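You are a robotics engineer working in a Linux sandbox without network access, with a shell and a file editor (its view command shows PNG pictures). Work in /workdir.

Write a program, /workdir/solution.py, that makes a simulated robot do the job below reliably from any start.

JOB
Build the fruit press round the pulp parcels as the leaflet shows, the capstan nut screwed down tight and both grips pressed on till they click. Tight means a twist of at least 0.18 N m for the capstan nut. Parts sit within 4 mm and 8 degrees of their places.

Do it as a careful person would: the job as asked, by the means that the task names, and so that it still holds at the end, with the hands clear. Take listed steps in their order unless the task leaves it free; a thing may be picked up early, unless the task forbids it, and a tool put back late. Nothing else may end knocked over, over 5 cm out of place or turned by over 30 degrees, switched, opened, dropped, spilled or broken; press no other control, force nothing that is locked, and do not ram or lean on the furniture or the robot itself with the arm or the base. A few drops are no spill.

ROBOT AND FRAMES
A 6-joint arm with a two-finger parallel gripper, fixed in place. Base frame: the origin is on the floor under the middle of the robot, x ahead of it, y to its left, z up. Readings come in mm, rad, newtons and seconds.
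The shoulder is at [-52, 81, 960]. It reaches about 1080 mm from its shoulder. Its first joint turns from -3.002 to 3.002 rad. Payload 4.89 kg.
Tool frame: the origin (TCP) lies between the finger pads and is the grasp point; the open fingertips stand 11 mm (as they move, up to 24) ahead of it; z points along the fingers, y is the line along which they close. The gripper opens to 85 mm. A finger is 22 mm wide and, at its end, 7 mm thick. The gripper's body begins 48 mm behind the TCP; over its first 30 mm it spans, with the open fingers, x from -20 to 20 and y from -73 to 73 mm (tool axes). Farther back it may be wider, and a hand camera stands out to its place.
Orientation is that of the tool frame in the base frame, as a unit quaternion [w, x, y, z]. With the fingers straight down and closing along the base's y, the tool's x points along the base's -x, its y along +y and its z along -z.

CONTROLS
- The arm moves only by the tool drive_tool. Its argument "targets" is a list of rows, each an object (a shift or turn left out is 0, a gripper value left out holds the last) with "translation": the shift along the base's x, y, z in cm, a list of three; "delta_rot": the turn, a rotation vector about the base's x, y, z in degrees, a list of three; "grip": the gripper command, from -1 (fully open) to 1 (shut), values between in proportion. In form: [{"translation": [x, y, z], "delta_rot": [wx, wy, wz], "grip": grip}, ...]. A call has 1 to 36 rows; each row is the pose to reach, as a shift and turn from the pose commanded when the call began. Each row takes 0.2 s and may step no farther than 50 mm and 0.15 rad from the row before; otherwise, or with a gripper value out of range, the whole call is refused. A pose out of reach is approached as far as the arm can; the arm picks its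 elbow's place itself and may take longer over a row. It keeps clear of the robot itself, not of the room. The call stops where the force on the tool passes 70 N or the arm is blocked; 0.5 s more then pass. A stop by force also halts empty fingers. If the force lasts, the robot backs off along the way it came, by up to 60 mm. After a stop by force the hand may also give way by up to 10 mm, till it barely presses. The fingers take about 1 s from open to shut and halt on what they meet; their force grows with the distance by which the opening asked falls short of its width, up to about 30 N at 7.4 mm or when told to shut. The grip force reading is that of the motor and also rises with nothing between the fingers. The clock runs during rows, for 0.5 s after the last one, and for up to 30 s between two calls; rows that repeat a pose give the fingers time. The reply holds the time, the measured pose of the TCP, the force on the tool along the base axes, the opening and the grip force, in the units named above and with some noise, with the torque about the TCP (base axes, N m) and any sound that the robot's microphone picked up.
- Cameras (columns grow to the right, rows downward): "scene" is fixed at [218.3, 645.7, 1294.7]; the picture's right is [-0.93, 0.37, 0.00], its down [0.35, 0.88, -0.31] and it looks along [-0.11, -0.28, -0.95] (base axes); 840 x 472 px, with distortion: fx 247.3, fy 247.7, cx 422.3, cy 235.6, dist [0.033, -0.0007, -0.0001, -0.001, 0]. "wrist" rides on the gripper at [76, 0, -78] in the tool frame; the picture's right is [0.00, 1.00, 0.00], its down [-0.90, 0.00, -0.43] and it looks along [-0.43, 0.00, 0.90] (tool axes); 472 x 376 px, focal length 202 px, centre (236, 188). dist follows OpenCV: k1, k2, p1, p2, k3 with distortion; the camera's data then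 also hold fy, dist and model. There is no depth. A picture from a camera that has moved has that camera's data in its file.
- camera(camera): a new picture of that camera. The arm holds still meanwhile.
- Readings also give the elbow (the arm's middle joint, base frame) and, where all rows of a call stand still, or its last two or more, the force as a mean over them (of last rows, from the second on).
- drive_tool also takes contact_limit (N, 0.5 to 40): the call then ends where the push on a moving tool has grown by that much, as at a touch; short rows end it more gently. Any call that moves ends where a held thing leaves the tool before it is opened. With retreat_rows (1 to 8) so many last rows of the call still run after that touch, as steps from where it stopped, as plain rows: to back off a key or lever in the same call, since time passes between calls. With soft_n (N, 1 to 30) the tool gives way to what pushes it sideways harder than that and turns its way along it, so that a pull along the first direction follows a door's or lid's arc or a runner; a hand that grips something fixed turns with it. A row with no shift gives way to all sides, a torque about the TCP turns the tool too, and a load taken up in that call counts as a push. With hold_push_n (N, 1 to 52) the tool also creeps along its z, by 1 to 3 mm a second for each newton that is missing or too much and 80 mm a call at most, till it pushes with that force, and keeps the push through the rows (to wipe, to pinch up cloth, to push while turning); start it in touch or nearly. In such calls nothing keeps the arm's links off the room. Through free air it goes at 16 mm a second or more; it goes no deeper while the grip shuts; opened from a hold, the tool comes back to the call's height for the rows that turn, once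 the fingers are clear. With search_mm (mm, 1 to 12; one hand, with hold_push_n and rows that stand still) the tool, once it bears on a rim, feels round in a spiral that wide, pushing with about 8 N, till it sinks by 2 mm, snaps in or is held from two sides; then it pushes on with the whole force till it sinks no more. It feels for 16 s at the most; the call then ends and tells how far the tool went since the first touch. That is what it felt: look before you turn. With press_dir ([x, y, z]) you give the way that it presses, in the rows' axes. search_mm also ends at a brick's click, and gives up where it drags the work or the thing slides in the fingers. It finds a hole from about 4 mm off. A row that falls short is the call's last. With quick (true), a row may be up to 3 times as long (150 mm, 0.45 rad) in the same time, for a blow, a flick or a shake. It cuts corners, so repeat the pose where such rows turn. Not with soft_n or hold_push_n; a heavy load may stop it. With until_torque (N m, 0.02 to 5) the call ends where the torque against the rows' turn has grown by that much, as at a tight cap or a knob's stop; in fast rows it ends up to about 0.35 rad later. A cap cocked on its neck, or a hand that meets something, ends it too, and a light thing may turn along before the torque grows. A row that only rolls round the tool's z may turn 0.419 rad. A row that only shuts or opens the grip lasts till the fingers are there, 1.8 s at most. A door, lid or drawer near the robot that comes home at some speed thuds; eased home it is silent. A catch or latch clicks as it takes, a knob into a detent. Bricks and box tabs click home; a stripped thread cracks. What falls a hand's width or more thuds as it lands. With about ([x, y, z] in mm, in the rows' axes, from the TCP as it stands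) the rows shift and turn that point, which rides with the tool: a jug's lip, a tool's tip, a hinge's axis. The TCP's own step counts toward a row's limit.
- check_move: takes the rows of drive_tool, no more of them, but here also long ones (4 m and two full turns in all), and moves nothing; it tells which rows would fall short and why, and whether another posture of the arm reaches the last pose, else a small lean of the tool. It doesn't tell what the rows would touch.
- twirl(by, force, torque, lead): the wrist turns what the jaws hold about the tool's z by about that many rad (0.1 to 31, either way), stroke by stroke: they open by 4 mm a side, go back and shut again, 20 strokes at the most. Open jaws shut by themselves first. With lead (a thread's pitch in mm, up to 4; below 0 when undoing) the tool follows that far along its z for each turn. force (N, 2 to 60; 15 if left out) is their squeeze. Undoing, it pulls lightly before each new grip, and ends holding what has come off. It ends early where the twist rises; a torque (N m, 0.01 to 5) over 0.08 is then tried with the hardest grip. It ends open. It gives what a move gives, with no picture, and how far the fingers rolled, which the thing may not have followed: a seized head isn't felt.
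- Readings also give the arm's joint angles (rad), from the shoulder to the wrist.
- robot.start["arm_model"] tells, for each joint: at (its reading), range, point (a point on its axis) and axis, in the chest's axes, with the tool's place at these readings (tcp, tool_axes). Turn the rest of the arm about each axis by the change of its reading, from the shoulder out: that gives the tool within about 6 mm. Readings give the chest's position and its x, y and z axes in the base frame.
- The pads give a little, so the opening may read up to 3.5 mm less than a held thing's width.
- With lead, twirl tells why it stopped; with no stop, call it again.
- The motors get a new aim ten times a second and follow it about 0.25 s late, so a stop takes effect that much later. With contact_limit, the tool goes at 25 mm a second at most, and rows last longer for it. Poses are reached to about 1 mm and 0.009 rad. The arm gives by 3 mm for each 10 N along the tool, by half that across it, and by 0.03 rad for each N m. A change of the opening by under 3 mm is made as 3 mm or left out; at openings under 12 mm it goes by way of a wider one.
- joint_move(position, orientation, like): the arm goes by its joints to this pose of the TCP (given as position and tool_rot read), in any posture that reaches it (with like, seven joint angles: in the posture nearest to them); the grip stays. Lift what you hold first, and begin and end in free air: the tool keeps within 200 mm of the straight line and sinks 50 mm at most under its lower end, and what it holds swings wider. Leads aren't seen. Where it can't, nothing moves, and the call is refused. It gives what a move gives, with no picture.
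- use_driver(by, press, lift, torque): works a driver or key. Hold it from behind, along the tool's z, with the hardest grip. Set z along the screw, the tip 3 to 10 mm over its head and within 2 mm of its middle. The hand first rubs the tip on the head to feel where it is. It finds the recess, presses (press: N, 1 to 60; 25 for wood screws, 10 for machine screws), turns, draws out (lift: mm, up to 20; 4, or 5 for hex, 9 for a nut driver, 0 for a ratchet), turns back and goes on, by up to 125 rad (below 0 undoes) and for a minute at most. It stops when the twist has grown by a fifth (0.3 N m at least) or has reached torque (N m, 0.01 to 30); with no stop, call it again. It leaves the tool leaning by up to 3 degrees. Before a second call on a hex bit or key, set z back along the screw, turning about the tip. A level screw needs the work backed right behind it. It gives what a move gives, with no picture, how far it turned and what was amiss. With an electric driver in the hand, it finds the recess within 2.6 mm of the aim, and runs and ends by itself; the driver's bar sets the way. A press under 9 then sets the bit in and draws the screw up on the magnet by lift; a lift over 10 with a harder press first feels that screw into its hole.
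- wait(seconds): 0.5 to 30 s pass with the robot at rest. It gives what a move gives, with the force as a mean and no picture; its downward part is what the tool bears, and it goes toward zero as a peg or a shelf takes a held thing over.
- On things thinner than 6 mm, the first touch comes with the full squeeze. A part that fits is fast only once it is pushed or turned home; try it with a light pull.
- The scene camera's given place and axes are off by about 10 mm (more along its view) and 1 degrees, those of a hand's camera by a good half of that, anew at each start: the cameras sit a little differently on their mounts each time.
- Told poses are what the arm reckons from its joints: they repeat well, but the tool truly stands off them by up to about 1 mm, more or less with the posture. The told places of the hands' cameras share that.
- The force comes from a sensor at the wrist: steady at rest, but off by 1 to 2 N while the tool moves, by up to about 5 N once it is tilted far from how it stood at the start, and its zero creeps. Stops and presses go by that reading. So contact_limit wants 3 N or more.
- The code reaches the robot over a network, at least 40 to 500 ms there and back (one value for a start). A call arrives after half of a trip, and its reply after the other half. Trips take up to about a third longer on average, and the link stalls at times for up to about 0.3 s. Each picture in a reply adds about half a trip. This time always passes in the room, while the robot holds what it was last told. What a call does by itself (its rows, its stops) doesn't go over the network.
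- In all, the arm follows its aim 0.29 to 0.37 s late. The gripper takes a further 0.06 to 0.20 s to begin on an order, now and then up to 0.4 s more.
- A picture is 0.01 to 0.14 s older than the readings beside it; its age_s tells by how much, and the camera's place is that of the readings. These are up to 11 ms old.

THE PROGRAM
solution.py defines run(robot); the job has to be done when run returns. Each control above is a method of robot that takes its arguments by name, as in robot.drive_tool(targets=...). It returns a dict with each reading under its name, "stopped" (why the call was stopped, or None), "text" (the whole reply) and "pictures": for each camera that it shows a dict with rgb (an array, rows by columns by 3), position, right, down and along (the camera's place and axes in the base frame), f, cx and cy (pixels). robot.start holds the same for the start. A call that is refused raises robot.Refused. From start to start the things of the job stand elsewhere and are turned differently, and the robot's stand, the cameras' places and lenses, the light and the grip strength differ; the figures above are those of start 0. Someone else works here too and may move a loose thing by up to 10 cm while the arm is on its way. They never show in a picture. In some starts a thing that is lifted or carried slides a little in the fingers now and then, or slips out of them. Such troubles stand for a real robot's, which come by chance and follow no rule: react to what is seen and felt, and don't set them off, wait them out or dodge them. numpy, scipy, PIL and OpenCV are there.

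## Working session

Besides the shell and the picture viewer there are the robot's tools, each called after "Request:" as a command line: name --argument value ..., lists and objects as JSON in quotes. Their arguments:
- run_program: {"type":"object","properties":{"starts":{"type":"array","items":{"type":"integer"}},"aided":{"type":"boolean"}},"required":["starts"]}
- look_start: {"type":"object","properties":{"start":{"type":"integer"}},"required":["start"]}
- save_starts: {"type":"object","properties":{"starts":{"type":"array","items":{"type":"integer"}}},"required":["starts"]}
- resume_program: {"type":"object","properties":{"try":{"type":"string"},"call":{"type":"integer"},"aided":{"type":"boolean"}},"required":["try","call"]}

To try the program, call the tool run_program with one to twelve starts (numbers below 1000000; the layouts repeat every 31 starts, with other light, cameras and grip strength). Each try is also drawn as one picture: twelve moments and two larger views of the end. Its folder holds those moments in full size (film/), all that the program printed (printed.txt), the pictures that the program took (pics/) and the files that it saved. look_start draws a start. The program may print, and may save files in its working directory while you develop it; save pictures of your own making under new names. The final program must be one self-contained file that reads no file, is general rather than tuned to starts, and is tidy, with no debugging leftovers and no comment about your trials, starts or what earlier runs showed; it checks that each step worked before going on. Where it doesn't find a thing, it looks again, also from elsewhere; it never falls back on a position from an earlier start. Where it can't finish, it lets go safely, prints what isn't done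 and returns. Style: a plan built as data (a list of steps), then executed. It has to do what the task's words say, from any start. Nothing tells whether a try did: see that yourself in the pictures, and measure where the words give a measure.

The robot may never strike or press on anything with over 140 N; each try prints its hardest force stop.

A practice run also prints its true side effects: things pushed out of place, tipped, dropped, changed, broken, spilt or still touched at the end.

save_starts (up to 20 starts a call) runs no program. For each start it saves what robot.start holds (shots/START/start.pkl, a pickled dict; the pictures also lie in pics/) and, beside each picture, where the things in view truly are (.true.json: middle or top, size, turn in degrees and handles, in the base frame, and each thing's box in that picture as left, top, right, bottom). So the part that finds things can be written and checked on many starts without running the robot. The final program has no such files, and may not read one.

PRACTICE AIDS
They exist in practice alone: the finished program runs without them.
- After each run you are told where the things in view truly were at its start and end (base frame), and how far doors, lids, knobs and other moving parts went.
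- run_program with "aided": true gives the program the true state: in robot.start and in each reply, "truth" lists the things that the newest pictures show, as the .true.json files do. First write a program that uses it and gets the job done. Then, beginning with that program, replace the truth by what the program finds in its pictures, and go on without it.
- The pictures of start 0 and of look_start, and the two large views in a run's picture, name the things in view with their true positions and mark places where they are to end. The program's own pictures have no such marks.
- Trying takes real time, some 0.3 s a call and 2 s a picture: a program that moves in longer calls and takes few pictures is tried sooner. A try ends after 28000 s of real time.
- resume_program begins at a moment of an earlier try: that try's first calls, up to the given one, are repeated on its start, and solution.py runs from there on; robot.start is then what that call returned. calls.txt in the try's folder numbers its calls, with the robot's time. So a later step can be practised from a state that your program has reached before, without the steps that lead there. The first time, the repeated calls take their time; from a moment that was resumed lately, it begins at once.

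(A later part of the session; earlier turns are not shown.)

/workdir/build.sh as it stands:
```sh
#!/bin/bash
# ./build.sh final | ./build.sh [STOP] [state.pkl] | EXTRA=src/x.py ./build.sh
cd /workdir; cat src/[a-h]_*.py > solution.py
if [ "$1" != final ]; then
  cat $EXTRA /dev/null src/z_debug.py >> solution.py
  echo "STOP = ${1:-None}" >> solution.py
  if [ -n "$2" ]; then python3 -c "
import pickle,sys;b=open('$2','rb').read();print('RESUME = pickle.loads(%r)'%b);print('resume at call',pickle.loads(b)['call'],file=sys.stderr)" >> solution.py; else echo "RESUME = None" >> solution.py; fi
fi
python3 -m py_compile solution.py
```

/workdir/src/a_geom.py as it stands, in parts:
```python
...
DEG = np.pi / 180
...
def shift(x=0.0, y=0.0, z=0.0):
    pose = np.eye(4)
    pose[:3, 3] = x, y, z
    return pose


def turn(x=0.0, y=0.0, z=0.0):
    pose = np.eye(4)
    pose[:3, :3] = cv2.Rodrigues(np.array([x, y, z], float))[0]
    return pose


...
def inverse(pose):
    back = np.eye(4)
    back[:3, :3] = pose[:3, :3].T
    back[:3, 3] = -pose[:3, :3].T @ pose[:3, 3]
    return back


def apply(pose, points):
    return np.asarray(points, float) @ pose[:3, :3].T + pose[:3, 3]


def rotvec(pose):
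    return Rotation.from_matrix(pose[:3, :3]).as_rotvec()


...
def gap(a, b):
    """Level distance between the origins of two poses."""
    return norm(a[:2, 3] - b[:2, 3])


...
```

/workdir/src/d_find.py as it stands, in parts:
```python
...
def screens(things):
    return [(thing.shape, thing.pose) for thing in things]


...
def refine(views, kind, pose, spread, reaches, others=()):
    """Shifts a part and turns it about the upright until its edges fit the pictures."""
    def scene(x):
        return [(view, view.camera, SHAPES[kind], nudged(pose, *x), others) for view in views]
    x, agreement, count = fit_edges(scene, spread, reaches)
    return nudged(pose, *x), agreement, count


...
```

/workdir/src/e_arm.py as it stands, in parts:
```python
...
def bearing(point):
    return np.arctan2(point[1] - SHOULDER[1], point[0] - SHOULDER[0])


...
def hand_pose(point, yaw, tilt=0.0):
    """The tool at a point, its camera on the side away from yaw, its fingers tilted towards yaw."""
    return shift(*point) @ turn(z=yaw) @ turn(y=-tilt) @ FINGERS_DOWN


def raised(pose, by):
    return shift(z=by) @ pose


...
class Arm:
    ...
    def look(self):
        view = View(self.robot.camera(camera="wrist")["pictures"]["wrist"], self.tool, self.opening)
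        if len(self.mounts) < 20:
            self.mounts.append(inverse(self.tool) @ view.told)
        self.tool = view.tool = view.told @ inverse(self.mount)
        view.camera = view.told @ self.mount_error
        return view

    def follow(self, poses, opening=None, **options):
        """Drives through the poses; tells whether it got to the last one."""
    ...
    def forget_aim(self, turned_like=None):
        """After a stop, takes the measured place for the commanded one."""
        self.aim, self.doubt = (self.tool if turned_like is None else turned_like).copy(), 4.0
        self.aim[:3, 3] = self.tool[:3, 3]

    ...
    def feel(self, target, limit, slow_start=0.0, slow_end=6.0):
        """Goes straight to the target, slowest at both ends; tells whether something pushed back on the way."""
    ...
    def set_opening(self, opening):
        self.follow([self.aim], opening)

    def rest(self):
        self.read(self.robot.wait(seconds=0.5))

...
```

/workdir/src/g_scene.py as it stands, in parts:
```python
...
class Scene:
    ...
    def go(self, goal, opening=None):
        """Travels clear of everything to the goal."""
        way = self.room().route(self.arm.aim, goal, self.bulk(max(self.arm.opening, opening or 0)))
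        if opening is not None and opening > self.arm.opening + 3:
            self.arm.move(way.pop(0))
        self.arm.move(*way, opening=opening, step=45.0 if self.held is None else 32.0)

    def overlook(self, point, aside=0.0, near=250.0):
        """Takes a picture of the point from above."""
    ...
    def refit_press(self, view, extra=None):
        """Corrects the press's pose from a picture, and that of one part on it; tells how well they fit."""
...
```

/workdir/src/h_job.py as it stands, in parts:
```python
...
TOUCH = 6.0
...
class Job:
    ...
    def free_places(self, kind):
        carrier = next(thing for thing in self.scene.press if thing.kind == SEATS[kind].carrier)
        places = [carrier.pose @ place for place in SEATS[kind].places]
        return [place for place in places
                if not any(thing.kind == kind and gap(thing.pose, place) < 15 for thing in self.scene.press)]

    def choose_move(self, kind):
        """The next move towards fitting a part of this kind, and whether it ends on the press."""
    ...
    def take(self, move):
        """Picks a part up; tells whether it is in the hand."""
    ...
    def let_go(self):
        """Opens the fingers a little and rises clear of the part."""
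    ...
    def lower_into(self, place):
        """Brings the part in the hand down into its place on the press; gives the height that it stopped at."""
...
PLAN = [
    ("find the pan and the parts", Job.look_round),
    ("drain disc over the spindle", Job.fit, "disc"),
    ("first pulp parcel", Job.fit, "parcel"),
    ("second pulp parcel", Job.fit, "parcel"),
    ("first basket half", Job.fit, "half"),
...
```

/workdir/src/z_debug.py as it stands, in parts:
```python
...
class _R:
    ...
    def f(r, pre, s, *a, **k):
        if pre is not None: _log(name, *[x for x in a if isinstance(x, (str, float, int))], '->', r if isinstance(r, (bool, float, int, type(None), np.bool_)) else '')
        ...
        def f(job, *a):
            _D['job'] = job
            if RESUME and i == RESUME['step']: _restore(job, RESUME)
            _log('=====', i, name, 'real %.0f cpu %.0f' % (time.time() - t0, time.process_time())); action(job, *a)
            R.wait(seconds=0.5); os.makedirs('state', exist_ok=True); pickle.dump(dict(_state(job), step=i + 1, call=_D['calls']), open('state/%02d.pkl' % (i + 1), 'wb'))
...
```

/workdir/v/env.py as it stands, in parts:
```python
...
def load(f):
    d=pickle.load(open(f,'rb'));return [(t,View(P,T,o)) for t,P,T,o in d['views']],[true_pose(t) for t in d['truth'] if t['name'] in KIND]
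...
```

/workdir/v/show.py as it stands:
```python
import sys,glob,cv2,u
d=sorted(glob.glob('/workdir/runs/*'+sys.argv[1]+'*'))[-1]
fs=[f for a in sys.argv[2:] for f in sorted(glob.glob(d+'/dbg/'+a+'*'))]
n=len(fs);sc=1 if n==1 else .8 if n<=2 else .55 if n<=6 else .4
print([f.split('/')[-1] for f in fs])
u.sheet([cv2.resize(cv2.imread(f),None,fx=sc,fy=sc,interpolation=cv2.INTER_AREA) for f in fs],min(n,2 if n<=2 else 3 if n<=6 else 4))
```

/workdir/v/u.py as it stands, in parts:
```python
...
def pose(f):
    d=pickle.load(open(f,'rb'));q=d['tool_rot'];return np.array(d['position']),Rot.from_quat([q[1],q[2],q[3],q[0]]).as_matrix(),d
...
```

View /workdir/runs/019_start1/film.png

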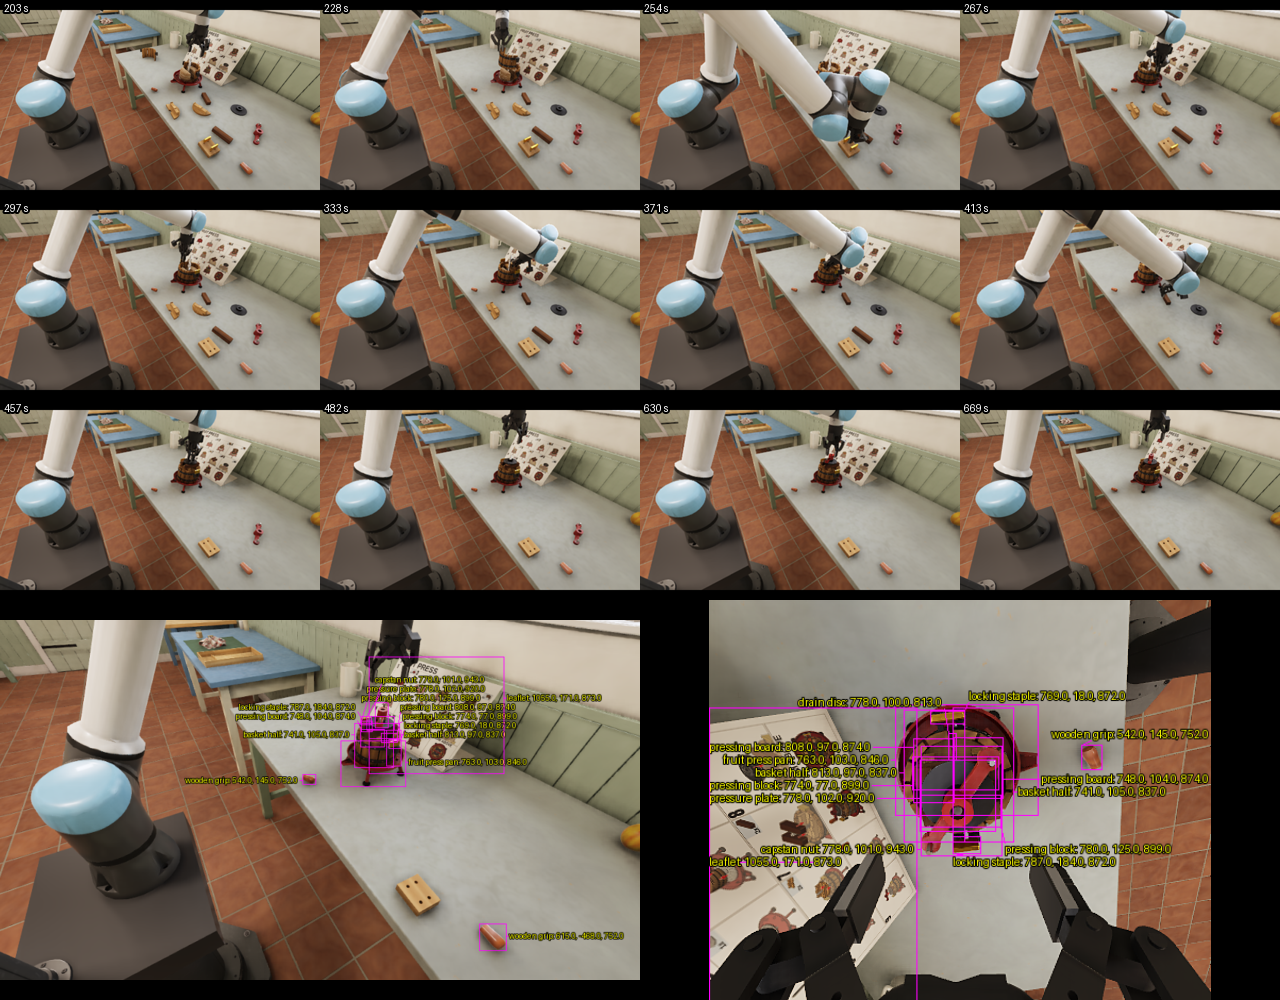

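```bash
cd /workdir && cat > src/x5.py <<'E'


def nut_test(job):
    arm, scene = job.arm, job.scene
    arm.forget_aim()
    thing = next(t for t in scene.loose if t.kind == "nut")
    scene.loose.remove(thing)
    arm.set_opening(0)
    arm.rest()
    for tq in (0.15, 0.25, 0.35):
        r0 = arm.tool
        arm.follow([arm.aim @ turn(z=0.015 * (i + 1)) for i in range(20)], until_torque=tq)
        print(tq, rotvec(inverse(r0) @ arm.tool) / DEG, arm.stopped, [l for l in arm.text.split("\n") if "torque" in l])
        arm.rest()
        print([l for l in arm.text.split("\n") if "torque" in l])
        arm.set_opening(40); arm.rest()
        print([l for l in arm.text.split("\n") if "torque" in l])
        arm.set_opening(0)
    arm.set_opening(45)
    arm.move(raised(arm.aim, 50))
    thing.pose = scene.axis @ shift(z=188.5)
    view = scene.overlook(thing.middle, near=200)
    fits = [refine([view], "nut", thing.pose @ turn(z=a * DEG), (0.5, 0.5, 3, 0.15), (8, 5, 3, 1.5), screens(scene.press)) for a in range(0, 180, 10)]
    print([round(f[1], 2) for f in fits])
    thing.pose = max(fits, key=lambda f: f[1])[0]
    scene.press.append(thing)
    scene.refit_press(view, thing)
def grip_test(job):
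    arm, scene = job.arm, job.scene
    move, final = job.choose_move("grip")
    assert job.take(move)
    print(job.lower_into(move.target))
    arm.look()
PLAN += [("nut", nut_test), ("grip", grip_test)]
E
python3 - <<'E'
import pickle
d=pickle.load(open('/workdir/runs/018_start1/state/13.pkl','rb'));d['call']=272;pickle.dump(d,open('/workdir/v/s.pkl','wb'))
E
EXTRA=src/x5.py ./build.sh 15 v/s.pkl
```

```text
resume at call 272
```

Request:
resume_program --try "019_start1" --call 272 --aided true

```text
start 1: the program ran to its end; ended at 712 s after 37 calls; force stops 0; side effects: press grip0 is still touched; picture: runs/020_start1/film.png
truly, at the start (base frame, mm): fruit press pan middle [763.0, 103.0, 846.0], turned -96.0 degrees; drain disc middle [618.0, 305.0, 758.0], turned -95.0 degrees; pulp parcel middle [752.0, 285.0, 769.0], turned -102.0 degrees; basket half middle [557.0, 485.0, 782.0], turned -100.0 degrees; locking staple middle [555.0, -313.0, 769.0], turned -94.0 degrees; pressing board middle [551.0, -74.0, 757.0], turned -100.0 degrees; pressing block middle [654.0, -319.0, 752.0], turned 9.0 degrees; pulp parcel middle [861.0, 372.0, 769.0], turned -63.0 degrees; basket half middle [744.0, 602.0, 782.0], turned -57.0 degrees; locking staple middle [553.0, -352.0, 769.0], turned -94.0 degrees; pressing board middle [675.0, -143.0, 757.0], turned 100.0 degrees; pressing block middle [775.0, -92.0, 752.0], turned 157.0 degrees; pressure plate middle [876.0, -249.0, 749.0], turned 13.0 degrees; capstan nut middle [811.0, -396.0, 754.0], turned -154.0 degrees; wooden grip middle [615.0, -468.0, 752.0], turned 85.0 degrees; wooden grip middle [542.0, 145.0, 752.0], turned 114.0 degrees
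truly, at the end (base frame, mm): fruit press pan middle [763.0, 103.0, 846.0], turned -96.0 degrees; basket half middle [813.0, 97.0, 837.0], turned -96.0 degrees; locking staple middle [769.0, 18.0, 872.0], turned -96.0 degrees; pressing board middle [748.0, 104.0, 874.0], turned 84.0 degrees; pressing block middle [774.0, 77.0, 899.0], turned 83.0 degrees; basket half middle [741.0, 105.0, 837.0], turned 84.0 degrees; locking staple middle [787.0, 184.0, 872.0], turned -96.0 degrees; pressing board middle [808.0, 97.0, 874.0], turned -97.0 degrees; pressing block middle [780.0, 125.0, 899.0], turned 83.0 degrees; pressure plate middle [778.0, 102.0, 920.0], turned 30.0 degrees; capstan nut middle [778.0, 101.0, 943.0], turned -137.0 degrees; wooden grip middle [737.0, 63.0, 962.0], turned 179.0 degrees; leaflet middle [1055.0, 171.0, 873.0], turned -87.0 degrees
0.15 [0.1 0.1 0.3] stopped in row 3: the torque grew by the amount asked; the commanded pose is now the measured one ['ft_torque: [-0.05, 0.05, 0.04]', 'stopped in row 3: the torque grew by the amount asked; the commanded pose is now the measured one']
['ft_torque: [-0.02, 0.07, 0.06]']
['ft_torque: [-0.02, 0.01, 0.01]']
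0.25 [ 0.2 -0.   0.3] stopped in row 3: the torque grew by the amount asked; the commanded pose is now the measured one ['ft_torque: [-0.03, 0.07, 0.04]', 'stopped in row 3: the torque grew by the amount asked; the commanded pose is now the measured one']
['ft_torque: [0.05, 0.14, 0.06]']
['ft_torque: [-0.05, 0.01, 0.02]']
0.35 [ 0.1 -0.1  0.3] stopped in row 3: the torque grew by the amount asked; the commanded pose is now the measured one ['ft_torque: [-0.05, 0.04, 0.03]', 'stopped in row 3: the torque grew by the amount asked; the commanded pose is now the measured one']
['ft_torque: [-0.05, 0.02, 0.05]']
['ft_torque: [-0.05, 0.03, 0.02]']
[np.float32(0.39), np.float32(0.39), np.float32(0.38), np.float32(0.38), np.float32(0.39), np.float32(0.37), np.float32(0.39), np.float32(0.39), np.float32(0.38), np.float32(0.41), np.float32(0.42), np.float32(0.44), np.float32(0.43), np.float32(0.71), np.float32(0.82), np.float32(0.54), np.float32(0.41), np.float32(0.37)]
0.3772276445740772
The press is built.
```

```bash
cd /workdir && ./lg 020 | grep -v ' {} \| wait\|take -> True' | cut -c1-260 | tail -22; cd v && python3 show.py 020 2 3
```

```text
/workdir/runs/020_start1
[273 0s] ===== 13 nut real 0 cpu 1
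[276 661s] {'until_torque': 0.15} z 968.0 F [0.1, 0.6, 0.1] T [-0.05, 0.05, 0.04] op 28.8 25.7 stopped in row 3: the torque grew by the amount asked; the commanded pose is now the measured one
[281 666s] {'until_torque': 0.25} z 968.0 F [0.4, 0.6, 0.1] T [-0.03, 0.07, 0.04] op 28.8 26.1 stopped in row 3: the torque grew by the amount asked; the commanded pose is now the measured one
[286 672s] {'until_torque': 0.35} z 968.0 F [0.1, 0.6, 0.1] T [-0.05, 0.04, 0.03] op 28.8 25.4 stopped in row 3: the torque grew by the amount asked; the commanded pose is now the measured one
[295 684s] press [-0. 0.2 0. 0. -0. -0.2 0.1 -0.] ag 0.67 n 3365 ('nut', '[0.2 -0.3 190.5] [0. 0. 139.]')
[296 687s] ===== 14 grip real 53 cpu 2
[296 687s] move grip True cost 0.2 tilt 0 cam low op 38 at [615. -468. 751.] r 725 cpu 0.2
[298 691s] recheck grip True [0.1 -0.2 -1.] [0. -0.8 -0.1] ag 0.69 at [615. -466. 751.]
[300 695s] {cl: 6.0} z 767.0 F [-0.3, -0.1, 0.0] T [0.03, -0.05, 0.01] op 38.4 0.1 
[303 698s] held grip True [-1.7 -0.2 1.5] [0.3 -2.8 0.1] ag 0.62 n 115 op 23.6 Fz -0.5
[305 705s] held grip True [1.7 -0.1 -1.5] [0.1 2.3 0.1] ag 0.77 n 117 op 23.6 Fz -0.3
[305 705s] press [-0.1 -0.2 -0.3 0.1] ag 0.47 n 1846 None
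[307 710s] {cl: 6.0} z 970.5 F [1.2, 1.1, 0.8] T [0.06, 0.02, -0.19] op 23.6 25.9 stopped in row 17: 
[307 710s] lower_into -> 0.3772276445740772
[309 712s] end real 80 cpu 3
['295_press.jpg', '298_recheck.jpg', '303_held.jpg', '305_held.jpg', '305_press.jpg']
```

View /workdir/v/t.png

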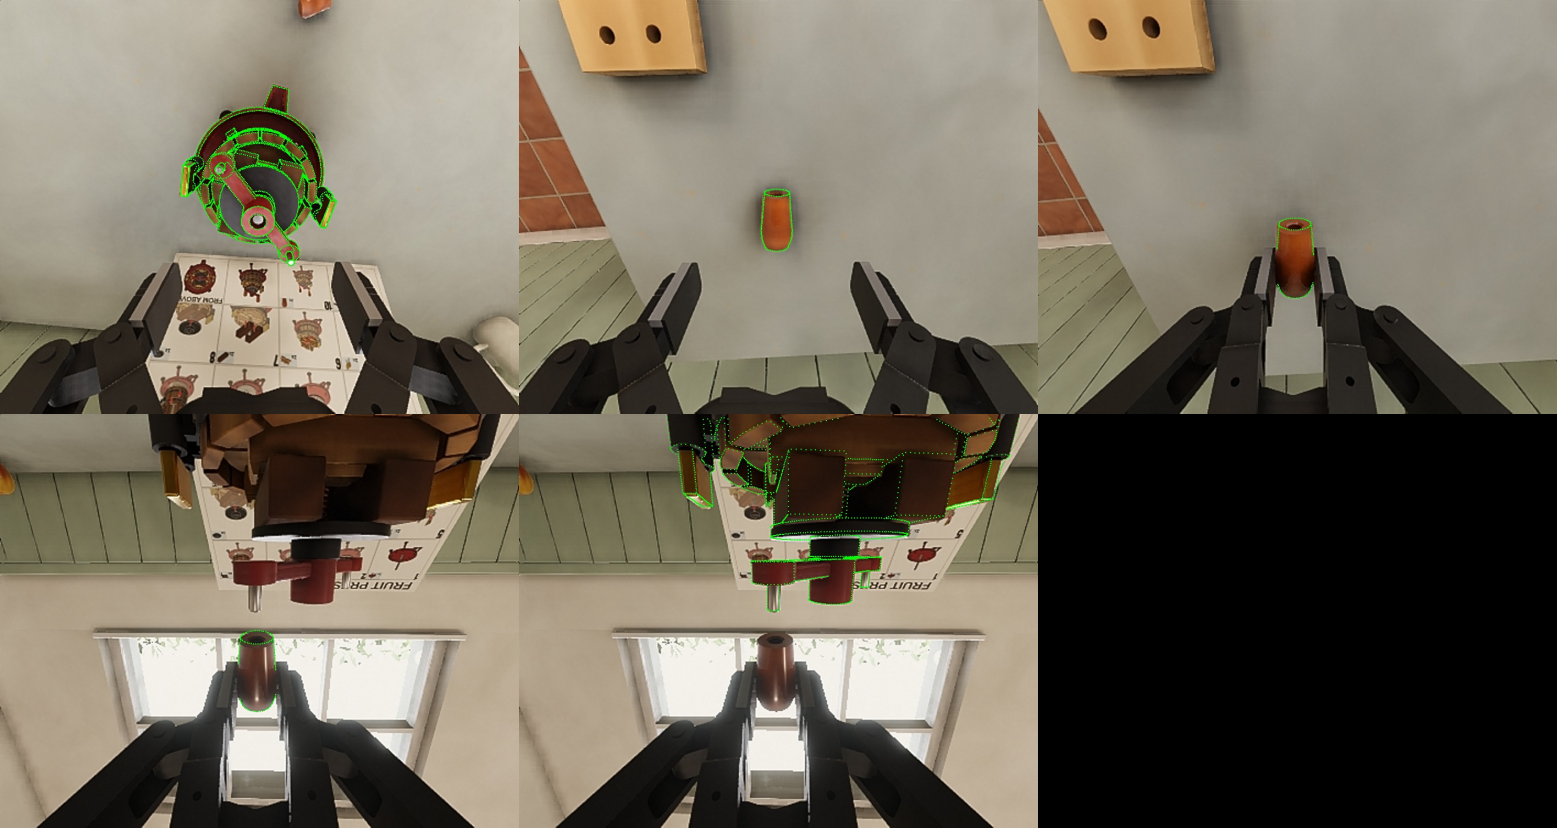

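View /workdir/runs/020_start1/film.png

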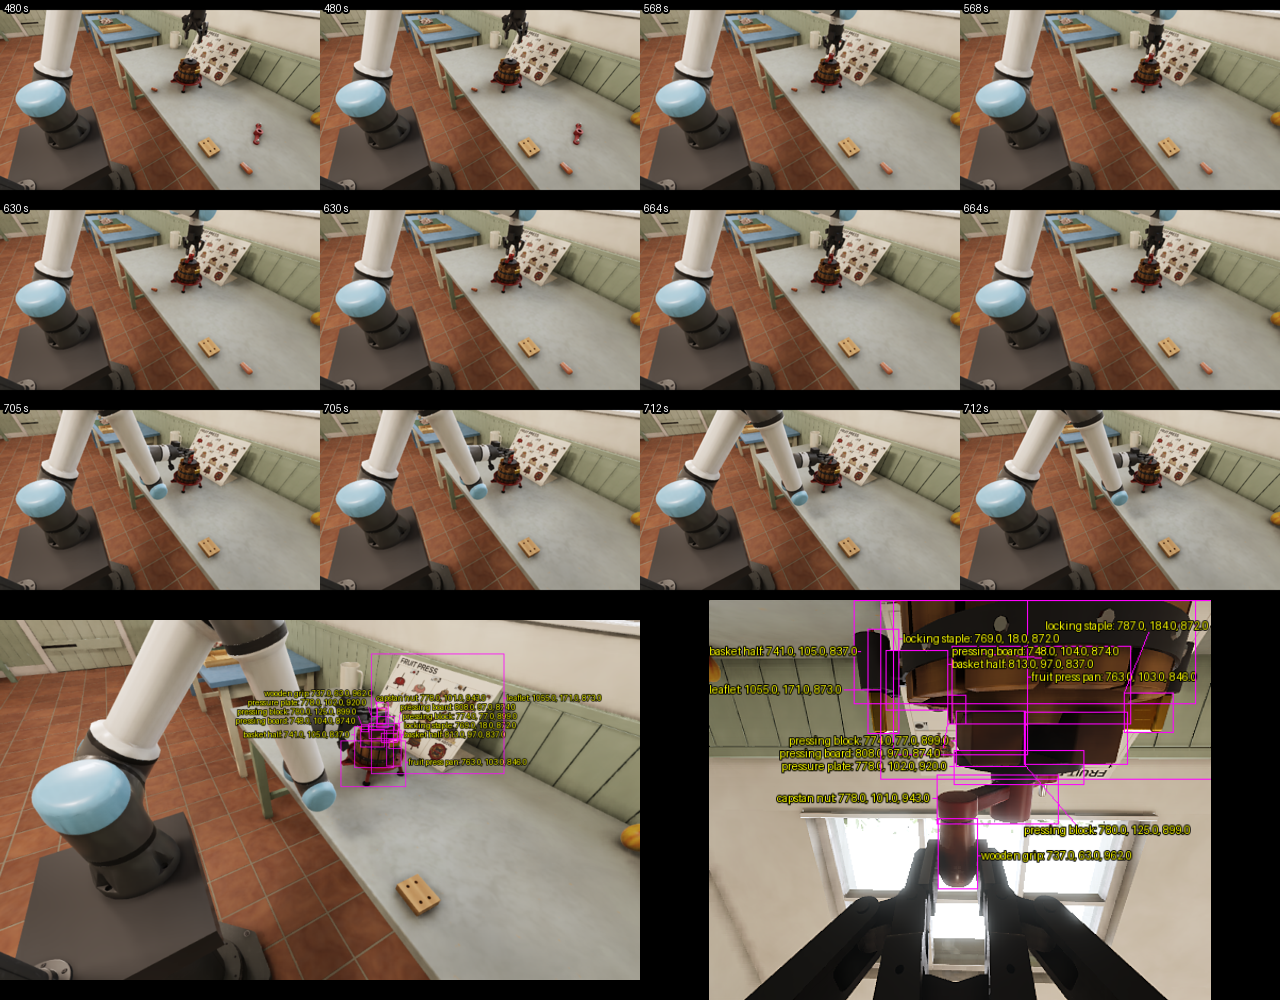

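```bash
cd /workdir && cat > src/x5.py <<'E'


def grip_test(job):
    arm, scene = job.arm, job.scene
    nut = scene.press[-1]
    place = min(job.free_places("grip"), key=lambda p: gap(p, arm.tool))
    thing = min((t for t in scene.loose if t.kind == "grip"), key=lambda t: t.pose[1, 3])
    scene.held, scene.hold = thing, inverse(arm.tool) @ place
    job.let_go()
    scene.loose.remove(thing); scene.press.append(thing)
    top = apply(place, (0, 0, 42))
    tool = hand_pose(top + (0, 0, 24.3), bearing(top))
    scene.go(raised(tool, 25), 85.0)
    scene.refit_press(arm.look(), thing)
    arm.set_opening(0)
    print(arm.feel(raised(tool, -4), TOUCH, slow_end=8), (arm.tool - tool)[2, 3])
    for f in (10, 20, 30, 40, 50):
        arm.follow([arm.aim] * 5, hold_push_n=f)
        print(f, arm.force, (arm.tool - tool)[2, 3], arm.text.split("\n")[12:], arm.stopped)
        arm.forget_aim(tool)
    arm.move(raised(tool, 15))
    print(arm.feel(raised(tool, -4), TOUCH, slow_end=8), (arm.tool - tool)[2, 3])
    arm.move(raised(tool, 35))
    scene.overlook(thing.middle, near=200)
PLAN += [("nut", None), ("grip", None), ("grip", grip_test)]
E
EXTRA=src/x5.py ./build.sh 16 runs/020_start1/state/15.pkl
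```

```text
resume at call 309
```

Request:
resume_program --try "020_start1" --call 309 --aided true

```text
start 1: the program ran to its end; ended at 739 s after 20 calls; force stops 0; side effects: none; picture: runs/021_start1/film.png
truly, at the start (base frame, mm): fruit press pan middle [763.0, 103.0, 846.0], turned -96.0 degrees; drain disc middle [618.0, 305.0, 758.0], turned -95.0 degrees; pulp parcel middle [752.0, 285.0, 769.0], turned -102.0 degrees; basket half middle [557.0, 485.0, 782.0], turned -100.0 degrees; locking staple middle [555.0, -313.0, 769.0], turned -94.0 degrees; pressing board middle [551.0, -74.0, 757.0], turned -100.0 degrees; pressing block middle [654.0, -319.0, 752.0], turned 9.0 degrees; pulp parcel middle [861.0, 372.0, 769.0], turned -63.0 degrees; basket half middle [744.0, 602.0, 782.0], turned -57.0 degrees; locking staple middle [553.0, -352.0, 769.0], turned -94.0 degrees; pressing board middle [675.0, -143.0, 757.0], turned 100.0 degrees; pressing block middle [775.0, -92.0, 752.0], turned 157.0 degrees; pressure plate middle [876.0, -249.0, 749.0], turned 13.0 degrees; capstan nut middle [811.0, -396.0, 754.0], turned -154.0 degrees; wooden grip middle [615.0, -468.0, 752.0], turned 85.0 degrees; wooden grip middle [542.0, 145.0, 752.0], turned 114.0 degrees
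truly, at the end (base frame, mm): fruit press pan middle [763.0, 103.0, 846.0], turned -96.0 degrees; basket half middle [813.0, 97.0, 837.0], turned -96.0 degrees; locking staple middle [769.0, 18.0, 872.0], turned -96.0 degrees; pressing board middle [748.0, 104.0, 874.0], turned 84.0 degrees; pressing block middle [774.0, 77.0, 899.0], turned 83.0 degrees; basket half middle [741.0, 105.0, 837.0], turned 84.0 degrees; locking staple middle [787.0, 184.0, 872.0], turned -96.0 degrees; pressing board middle [808.0, 97.0, 874.0], turned -97.0 degrees; pressing block middle [780.0, 125.0, 899.0], turned 83.0 degrees; pressure plate middle [778.0, 102.0, 920.0], turned 30.0 degrees; capstan nut middle [778.0, 101.0, 943.0], turned -137.0 degrees; wooden grip middle [738.0, 64.0, 961.0], turned 179.0 degrees; wooden grip middle [542.0, 145.0, 752.0], turned 114.0 degrees; leaflet middle [1055.0, 171.0, 873.0], turned -87.0 degrees
True 1.2485824743107514
10 [-0.4 -0.1 10.4] 1.0485824743108196 ['chest axes: [[1.0, 0.0, 0.0003], [0.0, 1.0, 0.0], [-0.0003, 0.0, 1.0]]'] None
20 [ 0.1 -0.1 18.6] 0.048582474310819634 ['chest axes: [[1.0, 0.0, 0.0004], [0.0, 1.0, 0.0], [-0.0004, 0.0, 1.0]]', 'heard: snap'] None
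30 [-3.3  0.5 30.3] -0.0514175256892031 ['chest axes: [[1.0, 0.0, 0.0008], [0.0, 1.0, 0.0001], [-0.0008, -0.0001, 1.0]]'] None
40 [-4.7  0.4 40.2] -0.0514175256892031 ['chest axes: [[1.0, 0.0, 0.0011], [0.0, 1.0, 0.0001], [-0.0011, -0.0001, 1.0]]'] None
50 [-4.1 -0.2 49.9] -0.15141752568922584 ['chest axes: [[1.0, 0.0, 0.0013], [0.0, 1.0, 0.0001], [-0.0013, -0.0001, 1.0]]'] None
True 0.14858247431072868
The press is built.
```

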